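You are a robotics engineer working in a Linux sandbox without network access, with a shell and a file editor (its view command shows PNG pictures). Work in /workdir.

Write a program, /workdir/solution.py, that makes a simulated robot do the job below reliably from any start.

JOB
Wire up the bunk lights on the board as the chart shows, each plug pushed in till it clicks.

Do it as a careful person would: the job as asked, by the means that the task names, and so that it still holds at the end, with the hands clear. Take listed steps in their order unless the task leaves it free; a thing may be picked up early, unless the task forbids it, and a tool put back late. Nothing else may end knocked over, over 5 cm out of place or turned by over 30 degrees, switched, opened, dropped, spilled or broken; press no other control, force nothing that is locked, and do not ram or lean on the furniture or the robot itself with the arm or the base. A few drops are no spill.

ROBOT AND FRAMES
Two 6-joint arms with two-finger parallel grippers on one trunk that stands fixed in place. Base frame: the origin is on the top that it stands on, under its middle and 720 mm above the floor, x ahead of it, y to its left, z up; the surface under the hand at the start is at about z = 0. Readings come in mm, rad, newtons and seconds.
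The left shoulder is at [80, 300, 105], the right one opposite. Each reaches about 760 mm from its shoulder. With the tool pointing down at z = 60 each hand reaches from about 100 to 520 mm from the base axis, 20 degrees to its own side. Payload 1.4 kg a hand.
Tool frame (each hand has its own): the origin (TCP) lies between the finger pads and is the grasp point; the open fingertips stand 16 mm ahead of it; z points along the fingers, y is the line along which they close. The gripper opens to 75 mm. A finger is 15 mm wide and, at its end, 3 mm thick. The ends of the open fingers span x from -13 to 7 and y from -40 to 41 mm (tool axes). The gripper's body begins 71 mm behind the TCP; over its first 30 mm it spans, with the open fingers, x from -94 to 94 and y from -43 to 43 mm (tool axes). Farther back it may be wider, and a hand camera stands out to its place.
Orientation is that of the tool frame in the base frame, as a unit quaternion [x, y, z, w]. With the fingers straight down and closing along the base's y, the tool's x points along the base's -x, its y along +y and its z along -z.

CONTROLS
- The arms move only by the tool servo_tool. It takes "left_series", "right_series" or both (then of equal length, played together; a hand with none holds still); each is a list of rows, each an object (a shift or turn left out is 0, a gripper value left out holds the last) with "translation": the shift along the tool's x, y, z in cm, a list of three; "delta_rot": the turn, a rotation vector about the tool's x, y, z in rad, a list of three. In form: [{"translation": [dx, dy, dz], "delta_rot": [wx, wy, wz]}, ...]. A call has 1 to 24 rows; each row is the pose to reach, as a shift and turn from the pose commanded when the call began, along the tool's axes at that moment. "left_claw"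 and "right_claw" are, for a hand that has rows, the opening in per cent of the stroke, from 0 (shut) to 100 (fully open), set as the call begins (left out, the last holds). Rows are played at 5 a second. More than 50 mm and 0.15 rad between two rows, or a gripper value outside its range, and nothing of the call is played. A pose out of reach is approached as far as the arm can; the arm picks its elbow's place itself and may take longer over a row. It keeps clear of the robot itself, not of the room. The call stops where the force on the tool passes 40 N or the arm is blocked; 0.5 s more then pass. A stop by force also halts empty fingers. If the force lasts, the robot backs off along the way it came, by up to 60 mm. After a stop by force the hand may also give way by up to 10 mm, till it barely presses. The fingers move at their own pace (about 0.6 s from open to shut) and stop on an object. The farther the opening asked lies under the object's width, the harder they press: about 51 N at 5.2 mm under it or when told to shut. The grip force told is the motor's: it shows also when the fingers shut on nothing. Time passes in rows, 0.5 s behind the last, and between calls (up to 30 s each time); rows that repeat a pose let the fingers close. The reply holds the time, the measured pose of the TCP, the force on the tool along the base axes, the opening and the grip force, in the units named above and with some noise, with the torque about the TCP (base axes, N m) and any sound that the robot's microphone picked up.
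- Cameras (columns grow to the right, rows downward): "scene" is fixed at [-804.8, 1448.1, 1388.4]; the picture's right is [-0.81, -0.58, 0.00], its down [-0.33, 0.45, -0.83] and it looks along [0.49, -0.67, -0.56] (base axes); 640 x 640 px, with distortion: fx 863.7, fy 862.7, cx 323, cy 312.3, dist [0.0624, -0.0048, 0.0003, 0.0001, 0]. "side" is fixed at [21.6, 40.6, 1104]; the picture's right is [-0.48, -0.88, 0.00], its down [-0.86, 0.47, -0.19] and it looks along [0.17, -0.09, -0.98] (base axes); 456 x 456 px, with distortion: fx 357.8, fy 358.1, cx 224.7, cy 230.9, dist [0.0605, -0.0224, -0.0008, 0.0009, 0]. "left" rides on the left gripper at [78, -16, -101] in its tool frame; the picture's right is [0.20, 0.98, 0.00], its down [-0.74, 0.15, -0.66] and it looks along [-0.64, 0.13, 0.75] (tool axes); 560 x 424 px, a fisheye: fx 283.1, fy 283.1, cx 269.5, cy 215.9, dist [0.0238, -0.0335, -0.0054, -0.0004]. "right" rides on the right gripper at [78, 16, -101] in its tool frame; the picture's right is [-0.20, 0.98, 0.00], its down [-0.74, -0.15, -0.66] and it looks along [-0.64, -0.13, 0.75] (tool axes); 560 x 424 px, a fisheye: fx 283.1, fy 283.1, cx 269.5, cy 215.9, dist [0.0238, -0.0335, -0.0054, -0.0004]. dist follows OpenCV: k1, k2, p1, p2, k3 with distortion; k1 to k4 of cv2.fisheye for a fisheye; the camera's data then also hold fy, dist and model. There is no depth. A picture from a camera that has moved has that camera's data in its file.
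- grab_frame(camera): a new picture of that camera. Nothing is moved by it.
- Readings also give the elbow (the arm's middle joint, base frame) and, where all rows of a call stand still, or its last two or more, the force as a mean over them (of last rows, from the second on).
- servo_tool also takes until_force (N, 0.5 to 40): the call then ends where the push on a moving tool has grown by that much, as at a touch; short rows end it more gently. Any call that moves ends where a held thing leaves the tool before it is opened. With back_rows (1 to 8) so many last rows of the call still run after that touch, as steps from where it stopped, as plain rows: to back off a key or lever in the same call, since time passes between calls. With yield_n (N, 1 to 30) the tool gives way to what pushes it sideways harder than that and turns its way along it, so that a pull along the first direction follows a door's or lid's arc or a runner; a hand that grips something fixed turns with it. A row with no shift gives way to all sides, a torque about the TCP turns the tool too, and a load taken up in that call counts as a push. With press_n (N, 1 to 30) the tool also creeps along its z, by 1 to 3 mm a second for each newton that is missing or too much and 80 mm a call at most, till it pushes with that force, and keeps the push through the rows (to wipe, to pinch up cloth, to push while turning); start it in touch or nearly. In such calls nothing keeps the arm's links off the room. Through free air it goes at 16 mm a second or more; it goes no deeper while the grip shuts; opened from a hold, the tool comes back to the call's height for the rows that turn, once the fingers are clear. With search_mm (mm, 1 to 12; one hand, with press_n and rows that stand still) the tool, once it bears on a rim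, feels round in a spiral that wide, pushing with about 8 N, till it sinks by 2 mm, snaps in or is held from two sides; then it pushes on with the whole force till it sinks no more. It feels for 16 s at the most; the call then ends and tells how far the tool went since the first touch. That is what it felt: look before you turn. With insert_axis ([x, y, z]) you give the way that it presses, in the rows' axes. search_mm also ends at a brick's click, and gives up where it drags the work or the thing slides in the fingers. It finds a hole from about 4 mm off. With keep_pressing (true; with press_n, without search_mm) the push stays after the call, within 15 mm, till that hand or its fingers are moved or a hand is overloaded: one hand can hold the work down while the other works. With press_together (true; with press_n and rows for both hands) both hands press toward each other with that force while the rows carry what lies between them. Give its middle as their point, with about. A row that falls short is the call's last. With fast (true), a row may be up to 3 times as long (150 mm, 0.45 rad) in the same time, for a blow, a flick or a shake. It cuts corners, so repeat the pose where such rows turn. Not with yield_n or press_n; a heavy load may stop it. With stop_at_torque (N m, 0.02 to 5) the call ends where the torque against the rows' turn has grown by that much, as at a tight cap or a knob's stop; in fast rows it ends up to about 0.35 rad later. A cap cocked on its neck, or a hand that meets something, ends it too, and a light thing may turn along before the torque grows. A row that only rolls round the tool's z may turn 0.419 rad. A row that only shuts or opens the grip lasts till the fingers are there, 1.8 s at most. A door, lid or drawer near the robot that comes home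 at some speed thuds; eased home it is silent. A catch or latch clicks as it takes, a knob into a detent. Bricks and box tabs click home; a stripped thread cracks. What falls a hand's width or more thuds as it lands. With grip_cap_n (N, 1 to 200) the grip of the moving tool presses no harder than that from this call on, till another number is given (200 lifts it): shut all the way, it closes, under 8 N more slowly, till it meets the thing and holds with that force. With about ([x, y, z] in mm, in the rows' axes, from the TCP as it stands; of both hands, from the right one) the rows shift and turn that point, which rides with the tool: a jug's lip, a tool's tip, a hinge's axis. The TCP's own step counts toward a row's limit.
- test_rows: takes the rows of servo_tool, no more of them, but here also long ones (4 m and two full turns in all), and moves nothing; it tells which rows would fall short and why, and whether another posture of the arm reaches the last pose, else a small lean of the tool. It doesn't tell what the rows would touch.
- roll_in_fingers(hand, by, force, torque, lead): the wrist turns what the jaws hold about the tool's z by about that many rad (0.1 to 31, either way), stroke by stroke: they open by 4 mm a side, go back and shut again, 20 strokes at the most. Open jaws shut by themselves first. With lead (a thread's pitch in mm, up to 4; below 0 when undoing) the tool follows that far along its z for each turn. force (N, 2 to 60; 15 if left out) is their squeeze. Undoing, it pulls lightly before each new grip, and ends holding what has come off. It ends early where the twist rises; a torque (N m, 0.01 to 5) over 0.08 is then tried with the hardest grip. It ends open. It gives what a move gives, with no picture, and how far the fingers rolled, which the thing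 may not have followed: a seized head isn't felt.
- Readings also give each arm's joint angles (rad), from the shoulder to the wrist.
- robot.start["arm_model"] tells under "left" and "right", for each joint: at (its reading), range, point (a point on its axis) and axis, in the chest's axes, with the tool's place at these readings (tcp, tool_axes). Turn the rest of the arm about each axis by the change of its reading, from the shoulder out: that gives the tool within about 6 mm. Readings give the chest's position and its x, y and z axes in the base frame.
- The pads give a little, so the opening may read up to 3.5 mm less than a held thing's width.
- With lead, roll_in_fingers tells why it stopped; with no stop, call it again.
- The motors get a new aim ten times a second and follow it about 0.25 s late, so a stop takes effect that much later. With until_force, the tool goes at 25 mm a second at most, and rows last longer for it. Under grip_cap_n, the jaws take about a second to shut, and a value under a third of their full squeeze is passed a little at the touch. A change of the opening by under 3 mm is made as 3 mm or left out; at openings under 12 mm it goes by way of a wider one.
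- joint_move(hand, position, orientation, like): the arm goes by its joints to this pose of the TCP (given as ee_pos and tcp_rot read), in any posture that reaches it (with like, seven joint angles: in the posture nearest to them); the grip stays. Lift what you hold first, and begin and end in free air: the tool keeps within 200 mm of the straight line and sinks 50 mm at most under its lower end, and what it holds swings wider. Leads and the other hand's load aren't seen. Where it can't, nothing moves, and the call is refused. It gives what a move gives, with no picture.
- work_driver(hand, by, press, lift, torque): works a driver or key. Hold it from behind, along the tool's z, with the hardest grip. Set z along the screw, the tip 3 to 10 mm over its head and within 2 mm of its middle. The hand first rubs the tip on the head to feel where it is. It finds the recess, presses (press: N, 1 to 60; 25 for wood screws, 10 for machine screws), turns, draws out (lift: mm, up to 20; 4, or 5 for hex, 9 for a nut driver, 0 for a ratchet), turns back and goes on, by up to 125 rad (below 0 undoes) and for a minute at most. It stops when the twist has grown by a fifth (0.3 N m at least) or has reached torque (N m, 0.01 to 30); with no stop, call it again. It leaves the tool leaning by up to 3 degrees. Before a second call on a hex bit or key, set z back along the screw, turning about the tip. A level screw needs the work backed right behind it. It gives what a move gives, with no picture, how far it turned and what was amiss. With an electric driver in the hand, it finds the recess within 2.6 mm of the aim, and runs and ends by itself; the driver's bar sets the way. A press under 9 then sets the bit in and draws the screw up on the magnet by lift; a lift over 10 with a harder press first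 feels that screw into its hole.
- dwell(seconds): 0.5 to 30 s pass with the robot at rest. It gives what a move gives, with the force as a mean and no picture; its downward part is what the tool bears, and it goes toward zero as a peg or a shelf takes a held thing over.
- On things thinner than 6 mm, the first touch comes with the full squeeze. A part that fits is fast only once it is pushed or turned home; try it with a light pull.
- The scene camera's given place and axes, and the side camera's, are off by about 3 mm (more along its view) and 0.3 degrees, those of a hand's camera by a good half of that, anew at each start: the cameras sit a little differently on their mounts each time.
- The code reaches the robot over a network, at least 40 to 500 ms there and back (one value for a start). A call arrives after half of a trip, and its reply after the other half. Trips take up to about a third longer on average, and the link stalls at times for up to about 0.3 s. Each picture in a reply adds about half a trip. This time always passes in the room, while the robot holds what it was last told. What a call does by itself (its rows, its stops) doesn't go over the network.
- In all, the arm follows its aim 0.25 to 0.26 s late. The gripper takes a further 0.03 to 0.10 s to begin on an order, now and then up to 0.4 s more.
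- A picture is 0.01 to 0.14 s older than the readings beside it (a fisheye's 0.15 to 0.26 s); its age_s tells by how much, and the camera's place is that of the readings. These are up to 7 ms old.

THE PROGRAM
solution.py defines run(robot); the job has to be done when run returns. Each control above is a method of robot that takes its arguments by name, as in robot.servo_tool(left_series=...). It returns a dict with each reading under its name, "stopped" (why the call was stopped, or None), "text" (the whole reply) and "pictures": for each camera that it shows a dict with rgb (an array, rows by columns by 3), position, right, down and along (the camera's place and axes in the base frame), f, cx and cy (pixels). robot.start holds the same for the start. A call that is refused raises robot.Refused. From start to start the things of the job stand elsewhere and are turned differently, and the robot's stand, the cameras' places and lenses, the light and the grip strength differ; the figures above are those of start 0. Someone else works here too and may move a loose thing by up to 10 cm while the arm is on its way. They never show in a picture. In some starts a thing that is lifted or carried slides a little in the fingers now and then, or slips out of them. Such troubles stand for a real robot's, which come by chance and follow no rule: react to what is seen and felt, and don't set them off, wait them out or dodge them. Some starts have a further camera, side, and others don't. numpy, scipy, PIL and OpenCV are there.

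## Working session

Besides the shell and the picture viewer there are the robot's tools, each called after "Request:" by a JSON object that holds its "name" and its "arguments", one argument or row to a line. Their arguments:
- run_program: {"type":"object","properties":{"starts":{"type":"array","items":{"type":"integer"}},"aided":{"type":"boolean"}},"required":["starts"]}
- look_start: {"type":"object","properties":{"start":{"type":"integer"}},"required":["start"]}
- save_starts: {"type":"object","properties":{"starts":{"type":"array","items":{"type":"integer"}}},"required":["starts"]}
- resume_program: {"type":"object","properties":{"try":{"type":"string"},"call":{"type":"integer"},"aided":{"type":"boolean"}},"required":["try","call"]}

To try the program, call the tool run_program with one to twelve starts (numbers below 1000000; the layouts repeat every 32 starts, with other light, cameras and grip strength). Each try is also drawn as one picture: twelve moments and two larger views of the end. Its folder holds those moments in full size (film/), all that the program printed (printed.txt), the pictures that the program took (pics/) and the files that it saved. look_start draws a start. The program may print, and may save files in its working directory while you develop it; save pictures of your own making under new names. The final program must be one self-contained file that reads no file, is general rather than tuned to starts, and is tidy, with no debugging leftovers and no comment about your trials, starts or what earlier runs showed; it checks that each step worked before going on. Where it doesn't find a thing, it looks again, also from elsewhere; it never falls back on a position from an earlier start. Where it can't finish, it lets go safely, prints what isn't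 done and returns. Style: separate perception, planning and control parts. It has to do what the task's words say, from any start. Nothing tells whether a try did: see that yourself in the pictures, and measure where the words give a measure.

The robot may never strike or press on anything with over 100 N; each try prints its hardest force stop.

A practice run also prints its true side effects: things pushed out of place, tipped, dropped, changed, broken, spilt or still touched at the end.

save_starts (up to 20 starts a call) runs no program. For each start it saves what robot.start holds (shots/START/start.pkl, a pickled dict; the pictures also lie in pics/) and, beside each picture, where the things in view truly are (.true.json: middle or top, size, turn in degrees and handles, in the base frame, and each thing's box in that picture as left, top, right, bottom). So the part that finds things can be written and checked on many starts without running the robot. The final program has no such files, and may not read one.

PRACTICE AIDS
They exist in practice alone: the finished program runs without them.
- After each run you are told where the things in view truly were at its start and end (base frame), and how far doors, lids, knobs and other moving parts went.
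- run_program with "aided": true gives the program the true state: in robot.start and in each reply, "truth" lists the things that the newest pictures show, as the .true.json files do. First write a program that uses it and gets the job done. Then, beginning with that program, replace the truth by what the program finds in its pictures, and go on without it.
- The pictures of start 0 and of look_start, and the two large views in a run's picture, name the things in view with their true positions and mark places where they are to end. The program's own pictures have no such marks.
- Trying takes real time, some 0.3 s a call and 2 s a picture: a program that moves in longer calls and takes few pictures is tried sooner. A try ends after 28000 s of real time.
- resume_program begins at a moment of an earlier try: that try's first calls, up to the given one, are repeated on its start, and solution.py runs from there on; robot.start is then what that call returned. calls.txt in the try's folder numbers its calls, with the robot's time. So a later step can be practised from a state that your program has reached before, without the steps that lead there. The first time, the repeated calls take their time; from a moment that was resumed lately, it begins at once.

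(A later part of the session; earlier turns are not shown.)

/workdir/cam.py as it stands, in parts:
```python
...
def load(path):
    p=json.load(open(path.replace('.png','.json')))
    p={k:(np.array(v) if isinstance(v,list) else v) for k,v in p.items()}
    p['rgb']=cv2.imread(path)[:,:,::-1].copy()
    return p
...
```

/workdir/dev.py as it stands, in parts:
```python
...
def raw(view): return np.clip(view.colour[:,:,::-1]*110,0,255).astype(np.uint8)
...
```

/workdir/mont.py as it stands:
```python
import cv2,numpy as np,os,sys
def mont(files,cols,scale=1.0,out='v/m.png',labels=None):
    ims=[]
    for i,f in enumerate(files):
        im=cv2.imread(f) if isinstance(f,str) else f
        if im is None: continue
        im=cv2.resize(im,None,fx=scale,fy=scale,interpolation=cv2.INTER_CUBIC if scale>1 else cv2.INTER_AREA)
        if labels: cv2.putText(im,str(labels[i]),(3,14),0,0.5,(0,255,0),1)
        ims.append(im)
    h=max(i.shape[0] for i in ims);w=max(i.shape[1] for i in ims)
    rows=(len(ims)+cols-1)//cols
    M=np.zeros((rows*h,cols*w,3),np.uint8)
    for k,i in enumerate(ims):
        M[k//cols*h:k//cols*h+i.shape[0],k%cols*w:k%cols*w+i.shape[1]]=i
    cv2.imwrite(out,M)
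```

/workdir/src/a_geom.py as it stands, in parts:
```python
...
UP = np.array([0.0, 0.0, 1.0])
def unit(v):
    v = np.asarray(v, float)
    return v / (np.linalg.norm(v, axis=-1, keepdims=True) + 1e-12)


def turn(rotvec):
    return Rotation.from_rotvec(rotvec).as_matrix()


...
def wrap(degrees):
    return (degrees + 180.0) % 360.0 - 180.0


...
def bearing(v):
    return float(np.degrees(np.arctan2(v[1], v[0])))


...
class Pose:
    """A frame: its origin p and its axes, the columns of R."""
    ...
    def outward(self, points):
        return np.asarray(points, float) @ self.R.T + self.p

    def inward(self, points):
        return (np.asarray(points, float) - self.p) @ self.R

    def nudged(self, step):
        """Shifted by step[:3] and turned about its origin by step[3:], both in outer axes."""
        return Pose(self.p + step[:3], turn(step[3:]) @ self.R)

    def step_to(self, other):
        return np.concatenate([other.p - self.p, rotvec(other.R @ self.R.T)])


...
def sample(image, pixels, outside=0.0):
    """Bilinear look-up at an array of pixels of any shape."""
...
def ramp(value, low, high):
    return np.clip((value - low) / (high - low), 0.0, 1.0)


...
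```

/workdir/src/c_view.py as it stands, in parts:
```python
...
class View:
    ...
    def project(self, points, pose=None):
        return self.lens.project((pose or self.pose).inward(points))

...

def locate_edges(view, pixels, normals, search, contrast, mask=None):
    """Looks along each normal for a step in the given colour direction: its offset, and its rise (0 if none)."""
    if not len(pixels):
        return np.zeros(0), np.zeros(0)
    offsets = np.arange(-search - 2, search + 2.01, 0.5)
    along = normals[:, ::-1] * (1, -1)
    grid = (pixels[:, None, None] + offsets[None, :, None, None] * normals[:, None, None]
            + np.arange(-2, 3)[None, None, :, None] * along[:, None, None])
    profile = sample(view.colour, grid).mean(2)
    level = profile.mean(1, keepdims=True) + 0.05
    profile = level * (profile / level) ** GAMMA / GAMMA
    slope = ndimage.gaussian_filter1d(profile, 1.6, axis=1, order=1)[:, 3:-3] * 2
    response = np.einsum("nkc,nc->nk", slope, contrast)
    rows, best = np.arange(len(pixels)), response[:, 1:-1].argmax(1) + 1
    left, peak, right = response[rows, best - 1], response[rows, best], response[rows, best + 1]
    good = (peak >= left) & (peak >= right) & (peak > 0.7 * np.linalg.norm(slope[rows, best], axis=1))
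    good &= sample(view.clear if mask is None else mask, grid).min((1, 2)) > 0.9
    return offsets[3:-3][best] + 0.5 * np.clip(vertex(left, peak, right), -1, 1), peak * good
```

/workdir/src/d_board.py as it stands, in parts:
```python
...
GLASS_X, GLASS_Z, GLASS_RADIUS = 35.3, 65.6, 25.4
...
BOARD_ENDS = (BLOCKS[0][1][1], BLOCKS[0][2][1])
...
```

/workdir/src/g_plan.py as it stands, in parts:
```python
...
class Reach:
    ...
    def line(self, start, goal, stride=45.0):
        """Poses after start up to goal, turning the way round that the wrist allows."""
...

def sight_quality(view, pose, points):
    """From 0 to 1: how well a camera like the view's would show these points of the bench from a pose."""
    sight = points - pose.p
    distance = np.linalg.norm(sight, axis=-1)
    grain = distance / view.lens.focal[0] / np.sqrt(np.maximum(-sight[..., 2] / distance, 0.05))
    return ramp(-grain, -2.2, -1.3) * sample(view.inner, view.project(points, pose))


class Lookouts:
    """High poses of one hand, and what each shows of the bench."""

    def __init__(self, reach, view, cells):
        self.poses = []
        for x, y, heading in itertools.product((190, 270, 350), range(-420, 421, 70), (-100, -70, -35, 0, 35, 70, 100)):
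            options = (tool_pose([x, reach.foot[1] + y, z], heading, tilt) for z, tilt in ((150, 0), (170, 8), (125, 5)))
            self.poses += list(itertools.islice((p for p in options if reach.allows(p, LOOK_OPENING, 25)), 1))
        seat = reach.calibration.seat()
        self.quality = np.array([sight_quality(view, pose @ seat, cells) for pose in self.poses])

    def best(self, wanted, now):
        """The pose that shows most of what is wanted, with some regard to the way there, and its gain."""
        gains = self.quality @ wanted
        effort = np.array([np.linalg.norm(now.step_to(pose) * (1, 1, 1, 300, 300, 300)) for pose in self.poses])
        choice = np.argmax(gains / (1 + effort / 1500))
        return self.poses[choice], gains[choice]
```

View /workdir/v/m.png

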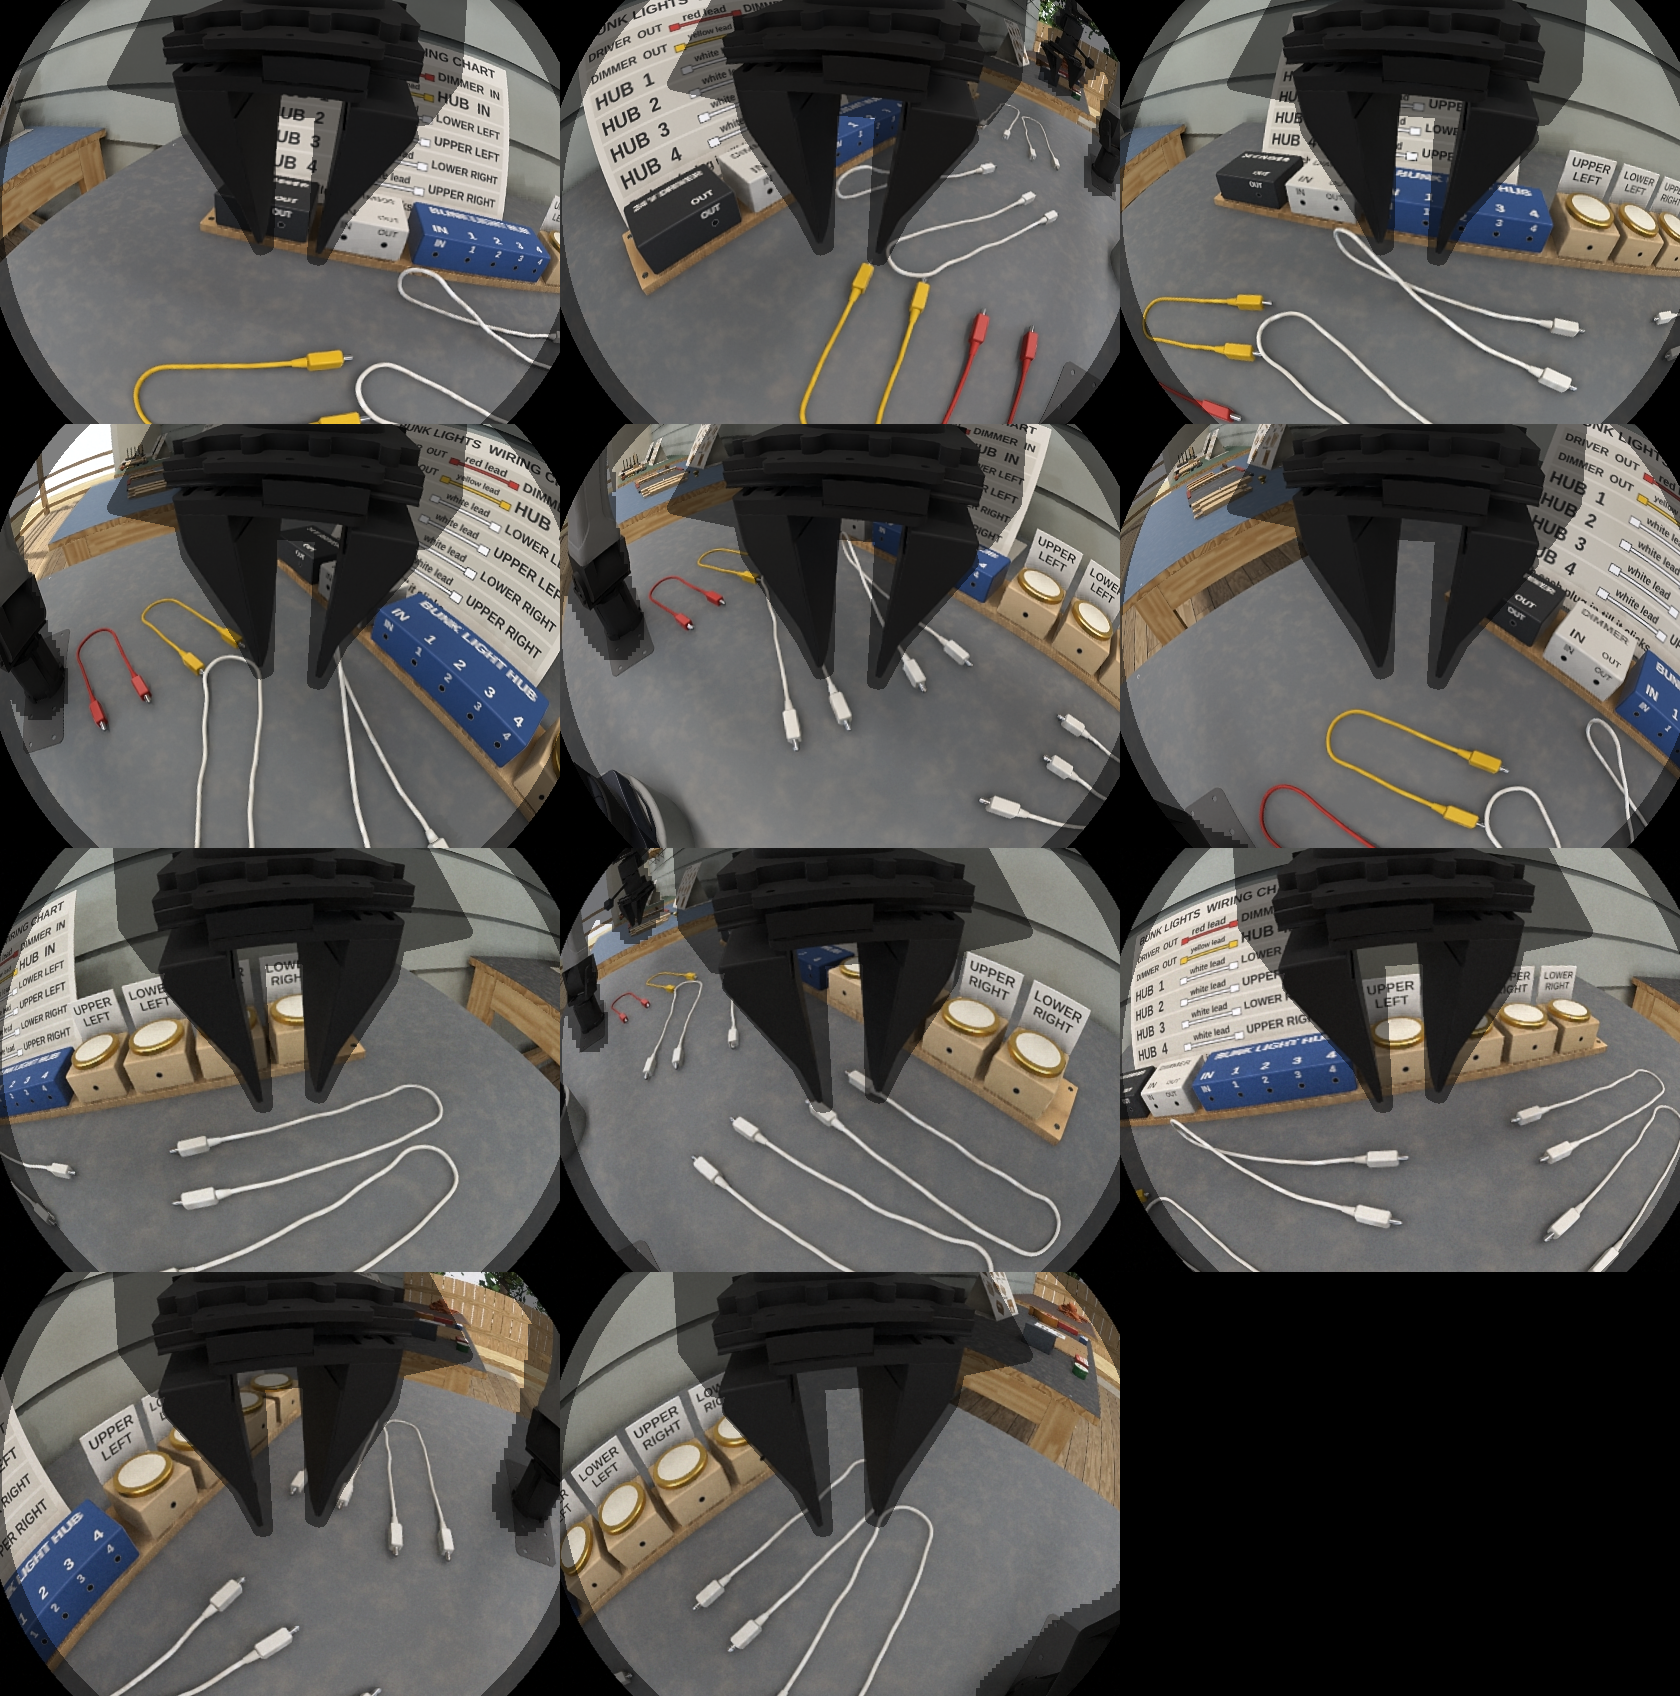

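```bash
cd /workdir && cat > src/e_plugs.py <<'EOF'


# ======================================================================================
# Perception: plugs
# ======================================================================================
# Plug frame: the origin on its axis, x towards the barrel, z out of the upper face.

HALF_WIDTH, BEVEL = 6.0, 1.2
TIP, FRONT, REAR, BOOT_END = 25.0, 15.0, -11.0, -25.0
# Cross-sections: x, half width, radius of the corners.
SECTIONS = np.array([(x, HALF_WIDTH, BEVEL) for x in np.linspace(REAR + 2.5, FRONT - 2.5, 6)]
                    + [(-14, 4.0, 4.0), (-18, 3.6, 3.6), (-22, 3.2, 3.2), (-28, 2.0, 2.0), (-33, 2.0, 2.0)])
LEAD_COLOURS = {"white": (1.0, 1.0, 1.0), "red": (0.7, -0.5, -0.5), "yellow": (0.7, 0.4, -0.6)}


@dataclass(eq=False)
class Plug:
    colour: str
    pose: Pose
    score: float
    quality: float

    @property
    def heading(self):
        return bearing(self.pose.R[:, 0])


def lying(x, y, heading):
    return Pose(np.array([x, y, HALF_WIDTH]), turn(np.radians(heading) * UP))


def paint(colour, lead):
    """How much each pixel looks like a lead of that colour; only differences between pixels count."""
    red, green, blue = np.moveaxis(colour, -1, 0)
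    if lead == "white":
        return np.log(np.minimum(np.minimum(red, green), blue) + 0.1)
    if lead == "red":
        return (red - green - np.abs(green - blue)) / (red + 0.1)
    return (np.minimum(red, green) - blue) / (green + 0.2)


def plug_outline(eyes):
    """Points on a plug's outline as seen from each of the eyes (plug frame), and the outward normals there."""
    eyes = eyes[:, None]
    sides = np.tile(SECTIONS, (2, 1))
    ends = np.array([(1, -4.0), (1, 4.0), (1, -3.0), (1, 3.0), (-1, -4.8), (-1, 4.8)])
    centres = np.r_[sides[:, :1] * (1, 0, 0), np.c_[np.full(6, (FRONT + REAR) / 2), ends[:, 1], np.zeros(6)]]
    tangents = np.repeat(np.eye(3)[:2], (len(sides), 6), 0)
    wanted = np.r_[np.repeat([[0, 1, 0], [0, -1, 0]], len(SECTIONS), 0), ends[:, :1] * (1, 0, 0)]
    cores = np.r_[(sides[:, 1:2] - sides[:, 2:]) * (0, 1, 1), np.tile(np.array([(FRONT - REAR) / 2, 0, HALF_WIDTH]) - BEVEL * np.array([1, 0, 1]), (6, 1))]
    radii = np.r_[sides[:, 2], np.full(6, BEVEL)]
    normals = unit(np.cross(tangents, centres - eyes))
    normals = normals * np.sign((normals * wanted).sum(-1, keepdims=True))
    points = centres + np.sign(normals) * cores + radii[:, None] * normals
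    return points, normals, tangents


def misses_body(eyes, points):
    """Whether the rays from the eyes through the points pass the plug's body by (plug frame)."""
    rays = points - eyes[:, None] + 1e-9
    a = (np.array([REAR, -HALF_WIDTH, -HALF_WIDTH]) - eyes[:, None]) / rays
    b = (np.array([FRONT, HALF_WIDTH, HALF_WIDTH]) - eyes[:, None]) / rays
    return np.minimum(a, b).max(-1) > np.maximum(a, b).min(-1)


def outline_scores(view, image, places, headings):
    """How well plugs lying at these places and headings stand out in a paint image: from -1 to 1."""
    axes = turn(np.radians(headings)[:, None] * UP)
    eyes = np.einsum("hi,hij->hj", view.pose.p - places, axes)
    points, normals, _ = plug_outline(eyes)
    beyond = np.tile([[TIP + 6, 0, 0]], (len(eyes), 1, 1))
    inner = np.concatenate([points - 1.8 * normals, np.tile([[BOOT_END - 4, 0, 0]], (len(eyes), 3, 1))], 1)
    outer = np.concatenate([points + 2.2 * normals, beyond, beyond + (4, 0, 0), beyond + (8, 0, 0)], 1)
    pixels = view.project(places[:, None] + np.einsum("hij,shnj->shni", axes, np.stack([inner, outer])))
    values, known = sample(image, pixels), sample(view.clear, pixels).min(0)
    weights = misses_body(eyes, outer)
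    return (np.tanh((values[0] - values[1]) / 0.25) * known * weights).sum(1) / weights.sum(1)


def refine_plug(view, colour, pose, spread, searches=(3, 2)):
    """Fits a plug's pose to the edges of its outline. The spread is that of Pose.nudged's step."""
    start, stiffness, share = pose, np.linalg.inv(spread), 0.0
    for search in searches:
        eye = pose.inward(view.pose.p)[None]
        points, normals, tangents = plug_outline(eye)
        use = misses_body(eye, points + 2 * normals)[0] & (points[0, :, 0] > BOOT_END)
        points, normals, tangents = points[0, use], normals[0, use], tangents[use]
        pixels = view.project(pose.outward(points))
        across = unit(view.project(pose.outward(points + tangents)) - pixels)[:, ::-1] * (1, -1)
        across *= np.sign((across * (view.project(pose.outward(points + normals)) - pixels)).sum(1))[:, None]
        shift, rise = locate_edges(view, pixels, -across, search, np.tile(unit(LEAD_COLOURS[colour]), (len(points), 1)))
        found = pixels - shift[:, None] * across
        for _ in range(4):
            now = view.project(pose.outward(points))
            slopes = [(view.project(pose.nudged(s).outward(points)) - now) / s.sum() for s in 1e-3 * np.eye(6)]
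            jacobian, error = (np.stack(slopes, -1) * across[..., None]).sum(1), ((now - found) * across).sum(1)
            weight = 3.0 * ramp(rise, 0.03, 0.1) / (1 + (error / (0.5 * search)) ** 2) ** 2
            pose = pose.nudged(np.linalg.solve(jacobian.T * weight @ jacobian + stiffness,
                                               -jacobian.T @ (weight * error) - stiffness @ start.step_to(pose)))
        share = weight.mean() / 3.0
    return pose, share


def bench_grid(board, pitch):
    """The bench in front of the board as a grid of points: rows along y, columns along x."""
    xs = np.arange(20.0, board.p[0] - 1, pitch)
    ys = board.p[1] + np.arange(BOARD_ENDS[0] - 260, BOARD_ENDS[1] + 260, pitch)
    return np.stack(np.broadcast_arrays(xs[None], ys[:, None], 0.0), -1)


def open_bench(view, board, points):
    """Whether the view shows these points of the bench, unhidden by the board and by the robot."""
    sight = points - view.pose.p
    entry = (board.p[0] - view.pose.p[0]) / np.minimum(sight[..., 0], -1e-6)
    behind_board = (view.pose.p[0] > board.p[0]) & (view.pose.p[2] + entry * sight[..., 2] < GLASS_Z)
    return sample(view.clear, view.project(points)) * ~behind_board


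def find_plugs(view, board):
    """The plugs that lie on the bench in this view."""
    pitch = 1.5
    grid = bench_grid(board, pitch) + HALF_WIDTH * UP
    rows = np.flatnonzero(np.abs(grid[:, 0, 1] - view.pose.p[1]) < 2.5 * view.pose.p[2])
    grid = grid[rows]
    pixels = view.project(grid)
    usable = (open_bench(view, board, grid) > 0.9) & (grain(view, view.pose, grid) < 2.4)
    smooth = cv2.GaussianBlur(view.colour, (0, 0), 0.7)
    plugs = []
    for colour in LEAD_COLOURS:
        image = paint(smooth, colour)
        flat = sample(image, pixels)
        if colour == "white":
            flat = 1.6 * (flat - local_level(flat, usable))
        thickness = cv2.distanceTransform(((flat > 0.33) & usable).astype(np.uint8), cv2.DIST_L2, 5) * pitch
        for _ in range(24):
            row, col = np.unravel_index(thickness.argmax(), thickness.shape)
            if thickness[row, col] < 4.8:
                break
            cv2.circle(thickness, (int(col), int(row)), int(13 / pitch), 0, -1)
            if all(p.colour != colour or np.linalg.norm(p.pose.inward(grid[row, col]) / (22, 10, 10)) > 1 for p in plugs):
                plugs += fit_lying_plug(view, image, colour, grid[row, col])
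    plugs.sort(key=lambda plug: -plug.score)
    return [p for i, p in enumerate(plugs) if all(np.linalg.norm(p.pose.p - q.pose.p) > 11 for q in plugs[:i])]


def local_level(image, usable):
    """The level of the bench around each point of a flat picture, leads left out."""
    weight = usable.astype(np.float32)
    for reach in (41, 21):
        level = cv2.blur(image * weight, (reach, reach)) / (cv2.blur(weight, (reach, reach)) + 1e-4)
        weight = usable * (0.02 + (image < level + 0.06)).astype(np.float32)
    return cv2.blur(image * weight, (21, 21)) / (cv2.blur(weight, (21, 21)) + 1e-4)


def fit_lying_plug(view, image, colour, near):
    """The plug near a point, as a list of one or none."""
    steps = np.array(list(itertools.product((-12, -6, 0, 6), (-2.5, 0, 2.5), range(0, 360, 12))), float)
    trials = np.r_[near[:2], 0] + np.c_[np.einsum("hij,hj->hi", turn(np.radians(steps[:, 2:]) * UP)[:, :2, :2], steps[:, :2]), steps[:, 2]]
    for size, keep in ((2.0, 6), (1.0, 2), (0.5, 1)):
        scores = outline_scores(view, image, np.c_[trials[:, :2], np.full(len(trials), HALF_WIDTH)], trials[:, 2])
        best = trials[np.argsort(-scores)[:keep]]
        if scores.max() < 0.35:
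            return []
        trials = (best[:, None] + size * np.array(list(itertools.product((-1, 0, 1), (-1, 0, 1), (-3, 0, 3))))).reshape(-1, 3)
    pose, share = refine_plug(view, colour, lying(*best[0]), np.diag([5, 5, 0.01, 1e-4, 1e-4, 0.2]) ** 2)
    quality = float(sight_quality(view, view.pose, pose.outward([[TIP, 0, 0], [0, 0, 0], [BOOT_END, 0, 0]])).min())
    plug = Plug(colour, pose, scores.max(), quality)
    plug.share = share
    return [plug] if scores.max() > 0.5 else []
EOF
python3 - <<'EOF'
p='/workdir/src/g_plan.py';s=open(p).read()
a=s.index('def sight_quality');b=s.index('class Lookouts')
s=s[:a]+s[b:];open(p,'w').write(s)
p='/workdir/src/c_view.py';s=open(p).read()
s=s.replace('''

def locate_edges''','''

def grain(view, pose, points):
    """The size in mm of a pixel on the bench at these points, for a camera like the view's at a pose."""
    sight = points - pose.p
    distance = np.linalg.norm(sight, axis=-1)
    return distance / view.lens.focal[0] / np.sqrt(np.maximum(-sight[..., 2] / distance, 0.05))


def sight_quality(view, pose, points):
    """From 0 to 1: how well a camera like the view's shows these points of the bench from a pose."""
    return ramp(-grain(view, pose, points), -2.2, -1.3) * sample(view.inner, view.project(points, pose))


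def locate_edges''')
open(p,'w').write(s)
EOF
cat >> dev.py <<'EOF'
def draw_plugs(view,plugs,s=1.5,flip=True):
    im=cv2.resize(raw(view),None,fx=s,fy=s,interpolation=cv2.INTER_CUBIC)
    S=lambda p:tuple(int(v) for v in np.round((p+.5)*s-.5))
    for p in plugs:
        pts=plug_outline(p.pose.inward(view.pose.p)[None])[0][0]
        for q in view.project(p.pose.outward(pts)): cv2.circle(im,S(q),1 if s>2 else 0,(0,200,0),-1)
        cv2.line(im,S(view.project(p.pose.p)),S(view.project(p.pose.outward([TIP,0,0]))),(255,0,255),1)
    if flip:im=im[::-1,::-1].copy()
    for p in plugs:
        x,y=S(view.project(p.pose.p))
        if flip:x,y=im.shape[1]-x,im.shape[0]-y
        cv2.putText(im,'%.2f %.1f'%(p.score,p.quality),(x+8,y+16),0,.4,(255,255,0),1)
    return im
def true_plugs(s):
    T=json.load(open(glob.glob('/workdir/shots/%d/pics/*scene*.true.json'%(s%32))[0]))['things']
    return [(t['name'].split()[0],np.array(t['centre']),wrap(t['yaw']+90)) for t in T if 'plug' in t['name']]
HUB={}
EOF
cat > t13.py <<'EOF'
from dev import *
import time
for s in map(int,sys.argv[1:]):
    board,cal,views=pickle.load(open('v/sv%d.pkl'%s,'rb'));ims=[]
    off=np.array([440,round((board.p[1]-25)/50)*50+25,0])-board.p
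    T=true_plugs(s);t0=time.time()
    for v in views:
        P=find_plugs(v,board);ims.append(draw_plugs(v,P,1.0))
        out=[]
        for p in P:
            t=min(T,key=lambda t:np.linalg.norm(t[1]-p.pose.p-off));e=p.pose.p+off-t[1]
            out.append('%s%.2f/%.1f/%.1f '%(p.colour[0],p.score,p.share,p.quality)+('(%.1f %.1f %d)'%(e[0],e[1],wrap(p.heading-t[2])) if np.linalg.norm(e)<12 else '[%d %d %d]'%(*(p.pose.p+off)[:2],p.heading)))
        print(s,v.call,' '.join(out))
    print(time.time()-t0)
mont(ims,3)
EOF
python3 t13.py 16 5
```

```text
16 3 y0.94/0.5/1.0 (0.0 1.0 2)
16 5 r0.95/0.5/1.0 (-2.3 1.8 0) w0.95/0.6/0.0 (-3.0 1.1 -1) r0.93/0.5/1.0 (-2.0 1.4 0) y0.92/0.5/1.0 (-2.3 0.5 2) w0.89/0.6/0.0 (-2.6 2.3 0) y0.59/0.2/0.0 (-4.0 4.6 -4) w0.51/0.0/0.9 [416 192 -54]
16 7 w0.95/0.5/1.0 (-1.1 0.3 -3) w0.93/0.5/0.7 [375 -205 76] y0.91/0.4/0.9 (-0.1 -0.9 2) w0.91/0.4/0.9 [322 -193 81] y0.91/0.5/0.6 (0.3 1.2 3) r0.90/0.4/0.0 (-1.0 -2.4 -2) w0.57/0.2/0.5 [417 187 94] w0.53/0.1/0.8 [388 155 -177] w0.52/0.2/1.0 [231 146 82]
16 9 r0.86/0.5/0.7 (0.2 -1.3 -1) r0.85/0.5/0.8 (0.7 -2.7 0) y0.72/0.3/0.0 [406 189 -63]
16 11 r0.94/0.6/1.0 (-2.0 0.1 0) w0.92/0.6/0.5 (-1.2 1.4 0) w0.91/0.6/0.6 (-2.0 1.9 0) r0.90/0.6/1.0 (-2.1 0.5 0) w0.60/0.3/0.0 [324 -197 85] y0.56/0.2/0.0 (-5.2 10.2 1)
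16 13 r0.94/0.5/1.0 (-2.3 0.3 0) w0.91/0.6/0.6 (-2.3 2.9 0) w0.91/0.6/0.5 (-1.7 2.4 0) r0.90/0.6/1.0 (-2.0 1.0 1) w0.59/0.3/0.0 [323 -196 85] y0.55/0.2/0.0 [404 186 -66]
16 16 w0.95/0.5/0.9 [376 -205 71] w0.94/0.6/1.0 [324 -194 76] w0.57/0.4/0.0 (0.9 -1.4 0)
16 18 w0.98/0.6/1.0 (2.2 -3.3 -1) w0.94/0.5/1.0 (0.7 -2.4 1) w0.89/0.7/0.2 (-1.1 -1.6 0) w0.87/0.5/0.8 (-0.5 -2.3 0) w0.80/0.5/0.8 (0.6 -4.3 -1) w0.78/0.6/0.1 (-0.4 -2.0 -1) w0.51/0.2/0.0 [374 -207 74]
16 20 w0.96/0.5/1.0 (0.6 -0.3 2) w0.95/0.5/1.0 [323 -193 75] w0.95/0.6/1.0 [377 -205 75] w0.91/0.6/1.0 (1.1 -0.9 -1) y0.87/0.4/0.0 (-1.0 4.2 1) w0.59/0.4/0.0 [420 193 -68] w0.55/0.2/0.0 [382 165 79] w0.54/0.3/0.0 [417 211 -115]
16 22 w0.96/0.5/1.0 (1.0 -0.8 0) w0.88/0.6/1.0 (0.9 0.1 0) w0.83/0.5/0.0 [323 -194 80] w0.80/0.5/0.6 (1.0 -0.3 0) w0.70/0.4/0.7 (0.1 -1.5 -4) w0.67/0.4/0.0 (0.6 -1.3 2)
16 24 
16 26 w0.99/0.5/1.0 (-0.4 -0.1 -1) w0.96/0.5/1.0 (-3.1 -0.4 -2) w0.82/0.5/0.0 (0.3 0.1 0) w0.76/0.5/0.9 (0.3 0.8 0)
2.6712746620178223
5 3 y0.95/0.5/1.0 (-0.4 1.8 0) w0.76/0.3/0.5 [445 132 -82] w0.68/0.3/0.8 [389 118 -159] w0.64/0.3/0.7 [373 84 65] w0.61/0.3/0.6 [425 123 15] w0.58/0.2/0.8 [360 96 56] w0.53/0.1/1.0 [285 238 57]
5 5 y0.96/0.6/1.0 (0.9 2.2 0) w0.93/0.6/0.0 (1.5 1.4 -3) r0.93/0.6/1.0 (1.9 2.9 0) r0.92/0.5/1.0 (3.2 4.4 1) w0.88/0.6/0.0 (0.6 4.1 0) w0.87/0.6/0.0 (1.3 6.3 0) y0.84/0.5/0.0 (0.6 1.7 4)
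5 7 w0.94/0.5/1.0 (0.5 0.0 16) y0.93/0.5/1.0 (-0.1 -0.8 -1) y0.92/0.4/1.0 (-0.4 0.9 0) w0.92/0.5/1.0 (-0.8 1.0 -7) w0.90/0.5/0.0 [359 -195 93] w0.67/0.2/0.0 [385 136 54] w0.59/0.2/1.0 [292 240 123] w0.59/0.4/0.0 [425 196 71] w0.52/0.2/1.0 [272 230 62] r0.51/0.1/0.0 (0.3 -2.4 4)
5 9 r0.92/0.5/0.9 (0.2 -5.2 0) r0.92/0.5/0.9 (1.9 -5.3 1) y0.89/0.4/0.9 (-1.2 -3.1 -2) y0.55/0.3/0.0 (-3.2 6.9 -3) w0.53/0.2/0.9 [269 229 64]
5 11 w0.95/0.4/1.0 [305 -200 95] w0.94/0.5/0.8 [361 -196 93] w0.94/0.5/1.0 (-0.5 -0.7 -1) w0.93/0.5/0.9 (1.0 -1.1 12) w0.93/0.5/0.0 (-1.5 -2.2 -1) r0.85/0.5/0.3 (-1.1 -6.5 -1) r0.84/0.6/0.2 (-0.9 -7.0 -1) w0.77/0.2/0.0 [396 165 58] w0.76/0.3/1.0 [26 17 -90] w0.68/0.3/0.0 (0.5 -0.3 -3) y0.62/0.3/0.0 (-3.7 4.5 2)
5 13 y0.96/0.5/1.0 (0.0 0.5 1) y0.95/0.6/1.0 (-2.4 0.0 0) w0.54/0.1/1.0 [291 231 36]
5 16 w0.95/0.5/1.0 [361 -196 93] w0.93/0.5/1.0 [306 -200 98] w0.92/0.4/0.6 (0.8 -0.4 11)
5 18 w0.96/0.5/1.0 (1.8 -2.4 -1) w0.92/0.5/1.0 (1.4 -2.0 3) w0.90/0.6/0.2 (1.5 -0.7 -3) w0.78/0.4/0.1 (1.6 -0.1 2) w0.75/0.5/0.2 (1.6 -0.8 1) w0.71/0.3/0.0 [308 -199 93]
5 20 w0.97/0.6/1.0 (0.9 -0.5 0) w0.96/0.5/1.0 (1.3 -0.1 17) w0.96/0.5/1.0 (0.9 -0.7 -3) w0.94/0.5/0.9 [360 -196 98] w0.89/0.5/1.0 [306 -200 97] w0.64/0.3/0.4 [394 172 67]
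5 22 w0.98/0.5/1.0 (1.0 -1.4 -6) w0.96/0.5/1.0 (0.3 -1.1 10) w0.92/0.5/1.0 (1.2 -0.8 0) w0.80/0.5/0.9 (1.0 -0.6 -5) w0.56/0.3/0.0 [307 -201 96]
5 24 w0.97/0.6/1.0 [360 -196 96] w0.97/0.5/1.0 [307 -199 96]
2.5924854278564453
```

```bash
cd /workdir && ls && wc -l src/*.py && cat mk.sh && cat src/a_geom.py src/b_kin.py
```

```text
__pycache__
ba.py
cam.py
dev.py
kin.py
mk.sh
mont.py
pics
runs
shots
solution.py
src
src_old1
start0
t1.py
t10.py
t11.py
t12.py
t13.py
t2.py
t3.py
t4.py
t5.py
t6.py
t7.py
t8.py
t9.py
v
x1.py
x2.py
x3.py
x4.py
x5.py
xdev.py
xlib.py
  140 src/a_geom.py
  139 src/b_kin.py
  113 src/c_view.py
  218 src/d_board.py
  169 src/e_plugs.py
  117 src/g_plan.py
   85 src/h_arm.py
  981 total
#!/bin/bash
cd /workdir; cat src/*.py xdev.py "$@" > solution.py; python3 -m py_compile solution.py
"""Wire up the bunk lights: plug each lead into the sockets that the chart names.

Lengths are in mm. The working frame is the robot's base frame, pinned to the board: x ahead,
y to the left, z up from the bench. The file has four parts: geometry, perception, planning
and control.
"""
import itertools
from dataclasses import dataclass, field

import cv2
import numpy as np
from scipy import ndimage
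from scipy.spatial import cKDTree
from scipy.spatial.transform import Rotation

# ======================================================================================
# Geometry
# ======================================================================================

UP = np.array([0.0, 0.0, 1.0])


def unit(v):
    v = np.asarray(v, float)
    return v / (np.linalg.norm(v, axis=-1, keepdims=True) + 1e-12)


def turn(rotvec):
    return Rotation.from_rotvec(rotvec).as_matrix()


def rotvec(matrix):
    return Rotation.from_matrix(matrix).as_rotvec()


def wrap(degrees):
    return (degrees + 180.0) % 360.0 - 180.0


def direction(heading):
    return np.array([np.cos(np.radians(heading)), np.sin(np.radians(heading)), 0.0])


def bearing(v):
    return float(np.degrees(np.arctan2(v[1], v[0])))


@dataclass
class Pose:
    """A frame: its origin p and its axes, the columns of R."""
    p: np.ndarray
    R: np.ndarray

    def __matmul__(self, other):
        return Pose(self.p + self.R @ other.p, self.R @ other.R)

    def inverse(self):
        return Pose(-self.R.T @ self.p, self.R.T)

    def outward(self, points):
        return np.asarray(points, float) @ self.R.T + self.p

    def inward(self, points):
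        return (np.asarray(points, float) - self.p) @ self.R

    def nudged(self, step):
        """Shifted by step[:3] and turned about its origin by step[3:], both in outer axes."""
        return Pose(self.p + step[:3], turn(step[3:]) @ self.R)

    def step_to(self, other):
        return np.concatenate([other.p - self.p, rotvec(other.R @ self.R.T)])


def tool_pose(position, heading, tilt):
    """Fingers down, camera behind; the fingertips lean towards the heading by tilt degrees."""
    lean = Rotation.from_euler("ZY", [heading, -tilt], degrees=True).as_matrix()
    return Pose(np.array(position, float), lean @ np.diag([-1.0, 1.0, -1.0]))


def heading_and_tilt(pose):
    heading = bearing(np.cross(pose.R[:, 1], UP))
    return heading, float(np.degrees(np.arctan2(pose.R[:, 2] @ direction(heading), -pose.R[2, 2])))


class Lens:
    """Projection of one camera, between its own frame and pixels."""

    def __init__(self, picture):
        self.focal = np.array([picture["f"], picture.get("fy", picture["f"])])
        self.centre = np.array([picture["cx"], picture["cy"]])
        self.k = np.zeros(5)
        dist = picture.get("dist", [])
        self.k[:len(dist)] = dist
        self.fisheye = picture.get("model") == "fisheye"

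    def _bend(self, angle):
        a2, k = angle * angle, self.k
        return angle * (1 + a2 * (k[0] + a2 * (k[1] + a2 * (k[2] + a2 * k[3]))))

    def project(self, points):
        flat, depth, k = points[..., :2], points[..., 2:], self.k
        if self.fisheye:
            radius = np.linalg.norm(flat, axis=-1, keepdims=True) + 1e-9
            angle = np.arctan2(radius, depth)
            bent = self._bend(np.minimum(angle, 1.3)) + np.maximum(angle - 1.3, 0)
            return flat * bent / radius * self.focal + self.centre
        xy = flat / np.maximum(depth, 1e-3)
        r2 = np.minimum((xy * xy).sum(-1, keepdims=True), 2.0)
        return xy * (1 + r2 * (k[0] + r2 * (k[1] + r2 * k[4]))) * self.focal + self.centre

    def rays(self, pixels):
        xy = (np.asarray(pixels, float) - self.centre) / self.focal
        radius = np.linalg.norm(xy, axis=-1, keepdims=True) + 1e-9
        if self.fisheye:
            table = np.linspace(0, 1.3, 400)
            angle = np.interp(radius, self._bend(table), table)
        else:
            table = np.linspace(0, 1.4, 400)
            bent = table * (1 + table ** 2 * (self.k[0] + table ** 2 * self.k[1]))
            angle = np.arctan(np.interp(radius, bent, table))
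        return np.concatenate([xy / radius * np.sin(angle), np.cos(angle)], -1)


def sample(image, pixels, outside=0.0):
    """Bilinear look-up at an array of pixels of any shape."""
    flat = np.clip(pixels.reshape(-1, 2), -100, 10000).astype(np.float32)
    width = 1024
    padded = np.full((len(flat) // width + 1, width, 2), -10, np.float32)
    padded.reshape(-1, 2)[:len(flat)] = flat
    values = cv2.remap(image, padded, None, cv2.INTER_LINEAR, borderValue=(outside,) * 4)
    return values.reshape((-1,) + image.shape[2:])[:len(flat)].reshape(pixels.shape[:-1] + image.shape[2:])


def ramp(value, low, high):
    return np.clip((value - low) / (high - low), 0.0, 1.0)


def vertex(left, peak, right):
    """Where the parabola through three evenly spaced values has its top."""
    return 0.5 * (left - right) / np.minimum(left - 2 * peak + right, -1e-9)


class Kinematics:
    """Forward and inverse kinematics of one arm as its motors see it."""

    JOINTS = [0, 1, 3, 4, 5, 6]

    def __init__(self, model, chest):
        self.home = np.array(model["at"])[self.JOINTS]
        self.limits = np.array(model["range"])[self.JOINTS]
        self.points = np.array(model["point"])[self.JOINTS] + chest
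        self.axes = unit(np.array(model["axis"])[self.JOINTS])
        axes = Rotation.from_matrix(np.array(model["tool_axes"]).T).as_matrix()
        self.tool = Pose(np.array(model["tcp"]) + chest, axes)
        self.foot = self.points[0] * (1, 1, 0)
        radial = unit(np.cross(self.axes[1], UP))
        crossing = np.linalg.lstsq(np.stack([self.axes[4], -self.axes[5]], 1), self.points[5] - self.points[4], rcond=None)[0]
        wrist = self.points[4] + crossing[0] * self.axes[4]
        chain = np.array([[(p - self.foot) @ radial, p[2]] for p in (*self.points[1:4], wrist)])
        self.shoulder = chain[0]
        self.links = np.linalg.norm(np.diff(chain, axis=0), axis=1)
        self.wrist = self.tool.inward(wrist)
        self.signs = np.sign([self.axes[0][2], 1, 1, 1, self.axes[4] @ radial, self.axes[5] @ self.tool.R[:, 2]])
        self.home_angles = self._angles(self.tool)

    def _angles(self, pose):
        wrist = pose.p + pose.R @ self.wrist - self.foot
        yaw = np.arctan2(wrist[1], wrist[0])
        radial, lateral = np.array([np.cos(yaw), np.sin(yaw), 0]), np.array([-np.sin(yaw), np.cos(yaw), 0])
        fingers = pose.R[:, 2]
        last = unit([fingers @ radial, fingers[2]])
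        span = np.array([wrist @ radial, wrist[2]]) - self.links[2] * last - self.shoulder
        upper, fore = self.links[:2]
        bend = (span @ span - upper ** 2 - fore ** 2) / (2 * upper * fore)
        elbow = np.arccos(np.clip(bend, -1, 1))
        shoulder = np.arctan2(*span) - np.arctan2(fore * np.sin(elbow), upper + fore * np.cos(elbow))
        pitch = (np.arctan2(*last) - shoulder - elbow + np.pi) % (2 * np.pi) - np.pi
        across = last[0] * UP - last[1] * radial
        return np.array([yaw, shoulder, elbow, pitch, np.arcsin(np.clip(fingers @ lateral, -1, 1)),
                         np.arctan2(across @ pose.R[:, 1], -across @ pose.R[:, 0])])

    def joints(self, pose):
        return self.home + self.signs * (self._angles(pose) - self.home_angles)

    def margin(self, joints):
        """Radians left to the nearest joint limit; a nearly straight elbow counts as one."""
        bend = self.home_angles[2] + joints[2] - self.home[2]
        return min((joints - self.limits[:, 0]).min(), (self.limits[:, 1] - joints).min(), bend - 0.3)

    def chain(self, joints):
        """The tool's pose, and a point on each joint's axis."""
        frame, points = Pose(np.zeros(3), np.eye(3)), []
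        for point, spin in zip(self.points, turn(self.axes * (joints - self.home)[:, None])):
            points.append(frame.outward(point))
            frame = frame @ Pose(point - spin @ point, spin)
        return frame @ self.tool, np.array(points)

    def slopes(self, joints, point):
        """How a point that rides with the tool (tool frame) moves with each joint, in mm per radian."""
        place = self.chain(joints)[0].outward(point)
        return np.stack([self.chain(joints + step)[0].outward(point) - place for step in 1e-4 * np.eye(6)], 1) / 1e-4


class Calibration:
    """Where an arm's hand truly is, learned from its camera's sightings of the board.

    The unknowns are the pose of the arm's foot (6), the joints' zeros (6), the camera's seat
    on the hand (6) and how far the three pitch joints sag under the arm's weight (3).
    """

    PRIOR = np.array([20, 20, 15, 0.05, 0.05, 0.03] + [0.03, 0.04, 0.04, 0.08, 0.03, 0.03]
                     + [1.7] * 3 + [0.003] * 3 + [0.01] * 3)
    PLAY = np.diag([0.5] * 3 + [0.002] * 3) ** 2

    def __init__(self, kinematics, seat):
        self.kinematics, self.nominal_seat = kinematics, seat
        self.values = np.zeros(len(self.PRIOR))
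        self.covariance = np.diag(self.PRIOR ** 2)
        self.sightings = []

    def _foot(self, values):
        foot = Pose(self.kinematics.foot, np.eye(3))
        return foot.nudged(values[:6]) @ foot.inverse()

    def _slack(self, joints, values):
        tool, points = self.kinematics.chain(joints)
        radial = unit((points[3] - points[0]) * (1, 1, 0))
        hand = tool.outward([-44, 0, -110])
        levers = np.array([hand + points[3] - 2 * points[1], hand + points[3] - 2 * points[2], hand - points[3]]) @ radial
        return values[6:12] + np.r_[0, values[18:] * levers / (600, 600, 150), 0, 0]

    def seat(self, values=None):
        return self.nominal_seat.nudged((self.values if values is None else values)[12:18])

    def tool(self, joints, values=None):
        values = self.values if values is None else values
        return self._foot(values) @ self.kinematics.chain(joints + self._slack(joints, values))[0]

    def camera(self, joints, values=None):
        return self.tool(joints, values) @ self.seat(values)

    def balls(self, joints):
        """Balls (x, y, z, radius) that enclose the arm up to the hand's body, and those that enclose the hand."""
        tool = self.tool(joints)
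        points = self._foot(self.values).outward(self.kinematics.chain(joints + self._slack(joints, self.values))[1])
        corners = [points[0] * (1, 1, 0), *points[1:4], tool.outward([-44, 0, -150])]
        arm = np.concatenate([np.linspace(a, b, 8) for a, b in zip(corners, corners[1:])])
        hand = tool.outward([[-44, 0, -110], [-44, 0, -75], [-15, 35, -40], [-15, -35, -40], [0, 0, -10], [45, 0, -110]])
        return np.c_[arm, np.full(len(arm), 50.0)], np.c_[hand, np.full(len(hand), 60.0)]

    def joints_for(self, pose):
        """The joint readings at which the tool truly has this pose."""
        true = self.kinematics.joints(self._foot(self.values).inverse() @ pose)
        return true - self._slack(true - self.values[6:12], self.values)

    def _slopes(self, joints):
        base = self.camera(joints)
        steps = np.diag(self.PRIOR * 1e-3)
        return np.stack([base.step_to(self.camera(joints, self.values + s)) / s.sum() for s in steps], 1)

    def spread(self, joints):
        """Covariance of the camera's predicted pose."""
        slopes = self._slopes(joints)
        return slopes @ self.covariance @ slopes.T + self.PLAY

    def learn(self, joints, camera, information):
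        weight = np.linalg.inv(np.linalg.inv(information + 1e-6 * np.eye(6)) + self.PLAY)
        self.sightings.append([joints, camera, weight, self._slopes(joints)])
        for _ in range(3):
            normal, pull = np.diag(self.PRIOR ** -2.0), -self.values / self.PRIOR ** 2
            for sighting in self.sightings:
                if len(self.sightings) <= 8:
                    sighting[3] = self._slopes(sighting[0])
                seen_at, seen, weight, slopes = sighting
                error = self.camera(seen_at).step_to(seen)
                trust = slopes.T @ weight / (1 + error @ weight @ error / 30)
                normal, pull = normal + trust @ slopes, pull + trust @ error
            self.covariance = np.linalg.inv(normal)
            self.values = self.values + self.covariance @ pull
```

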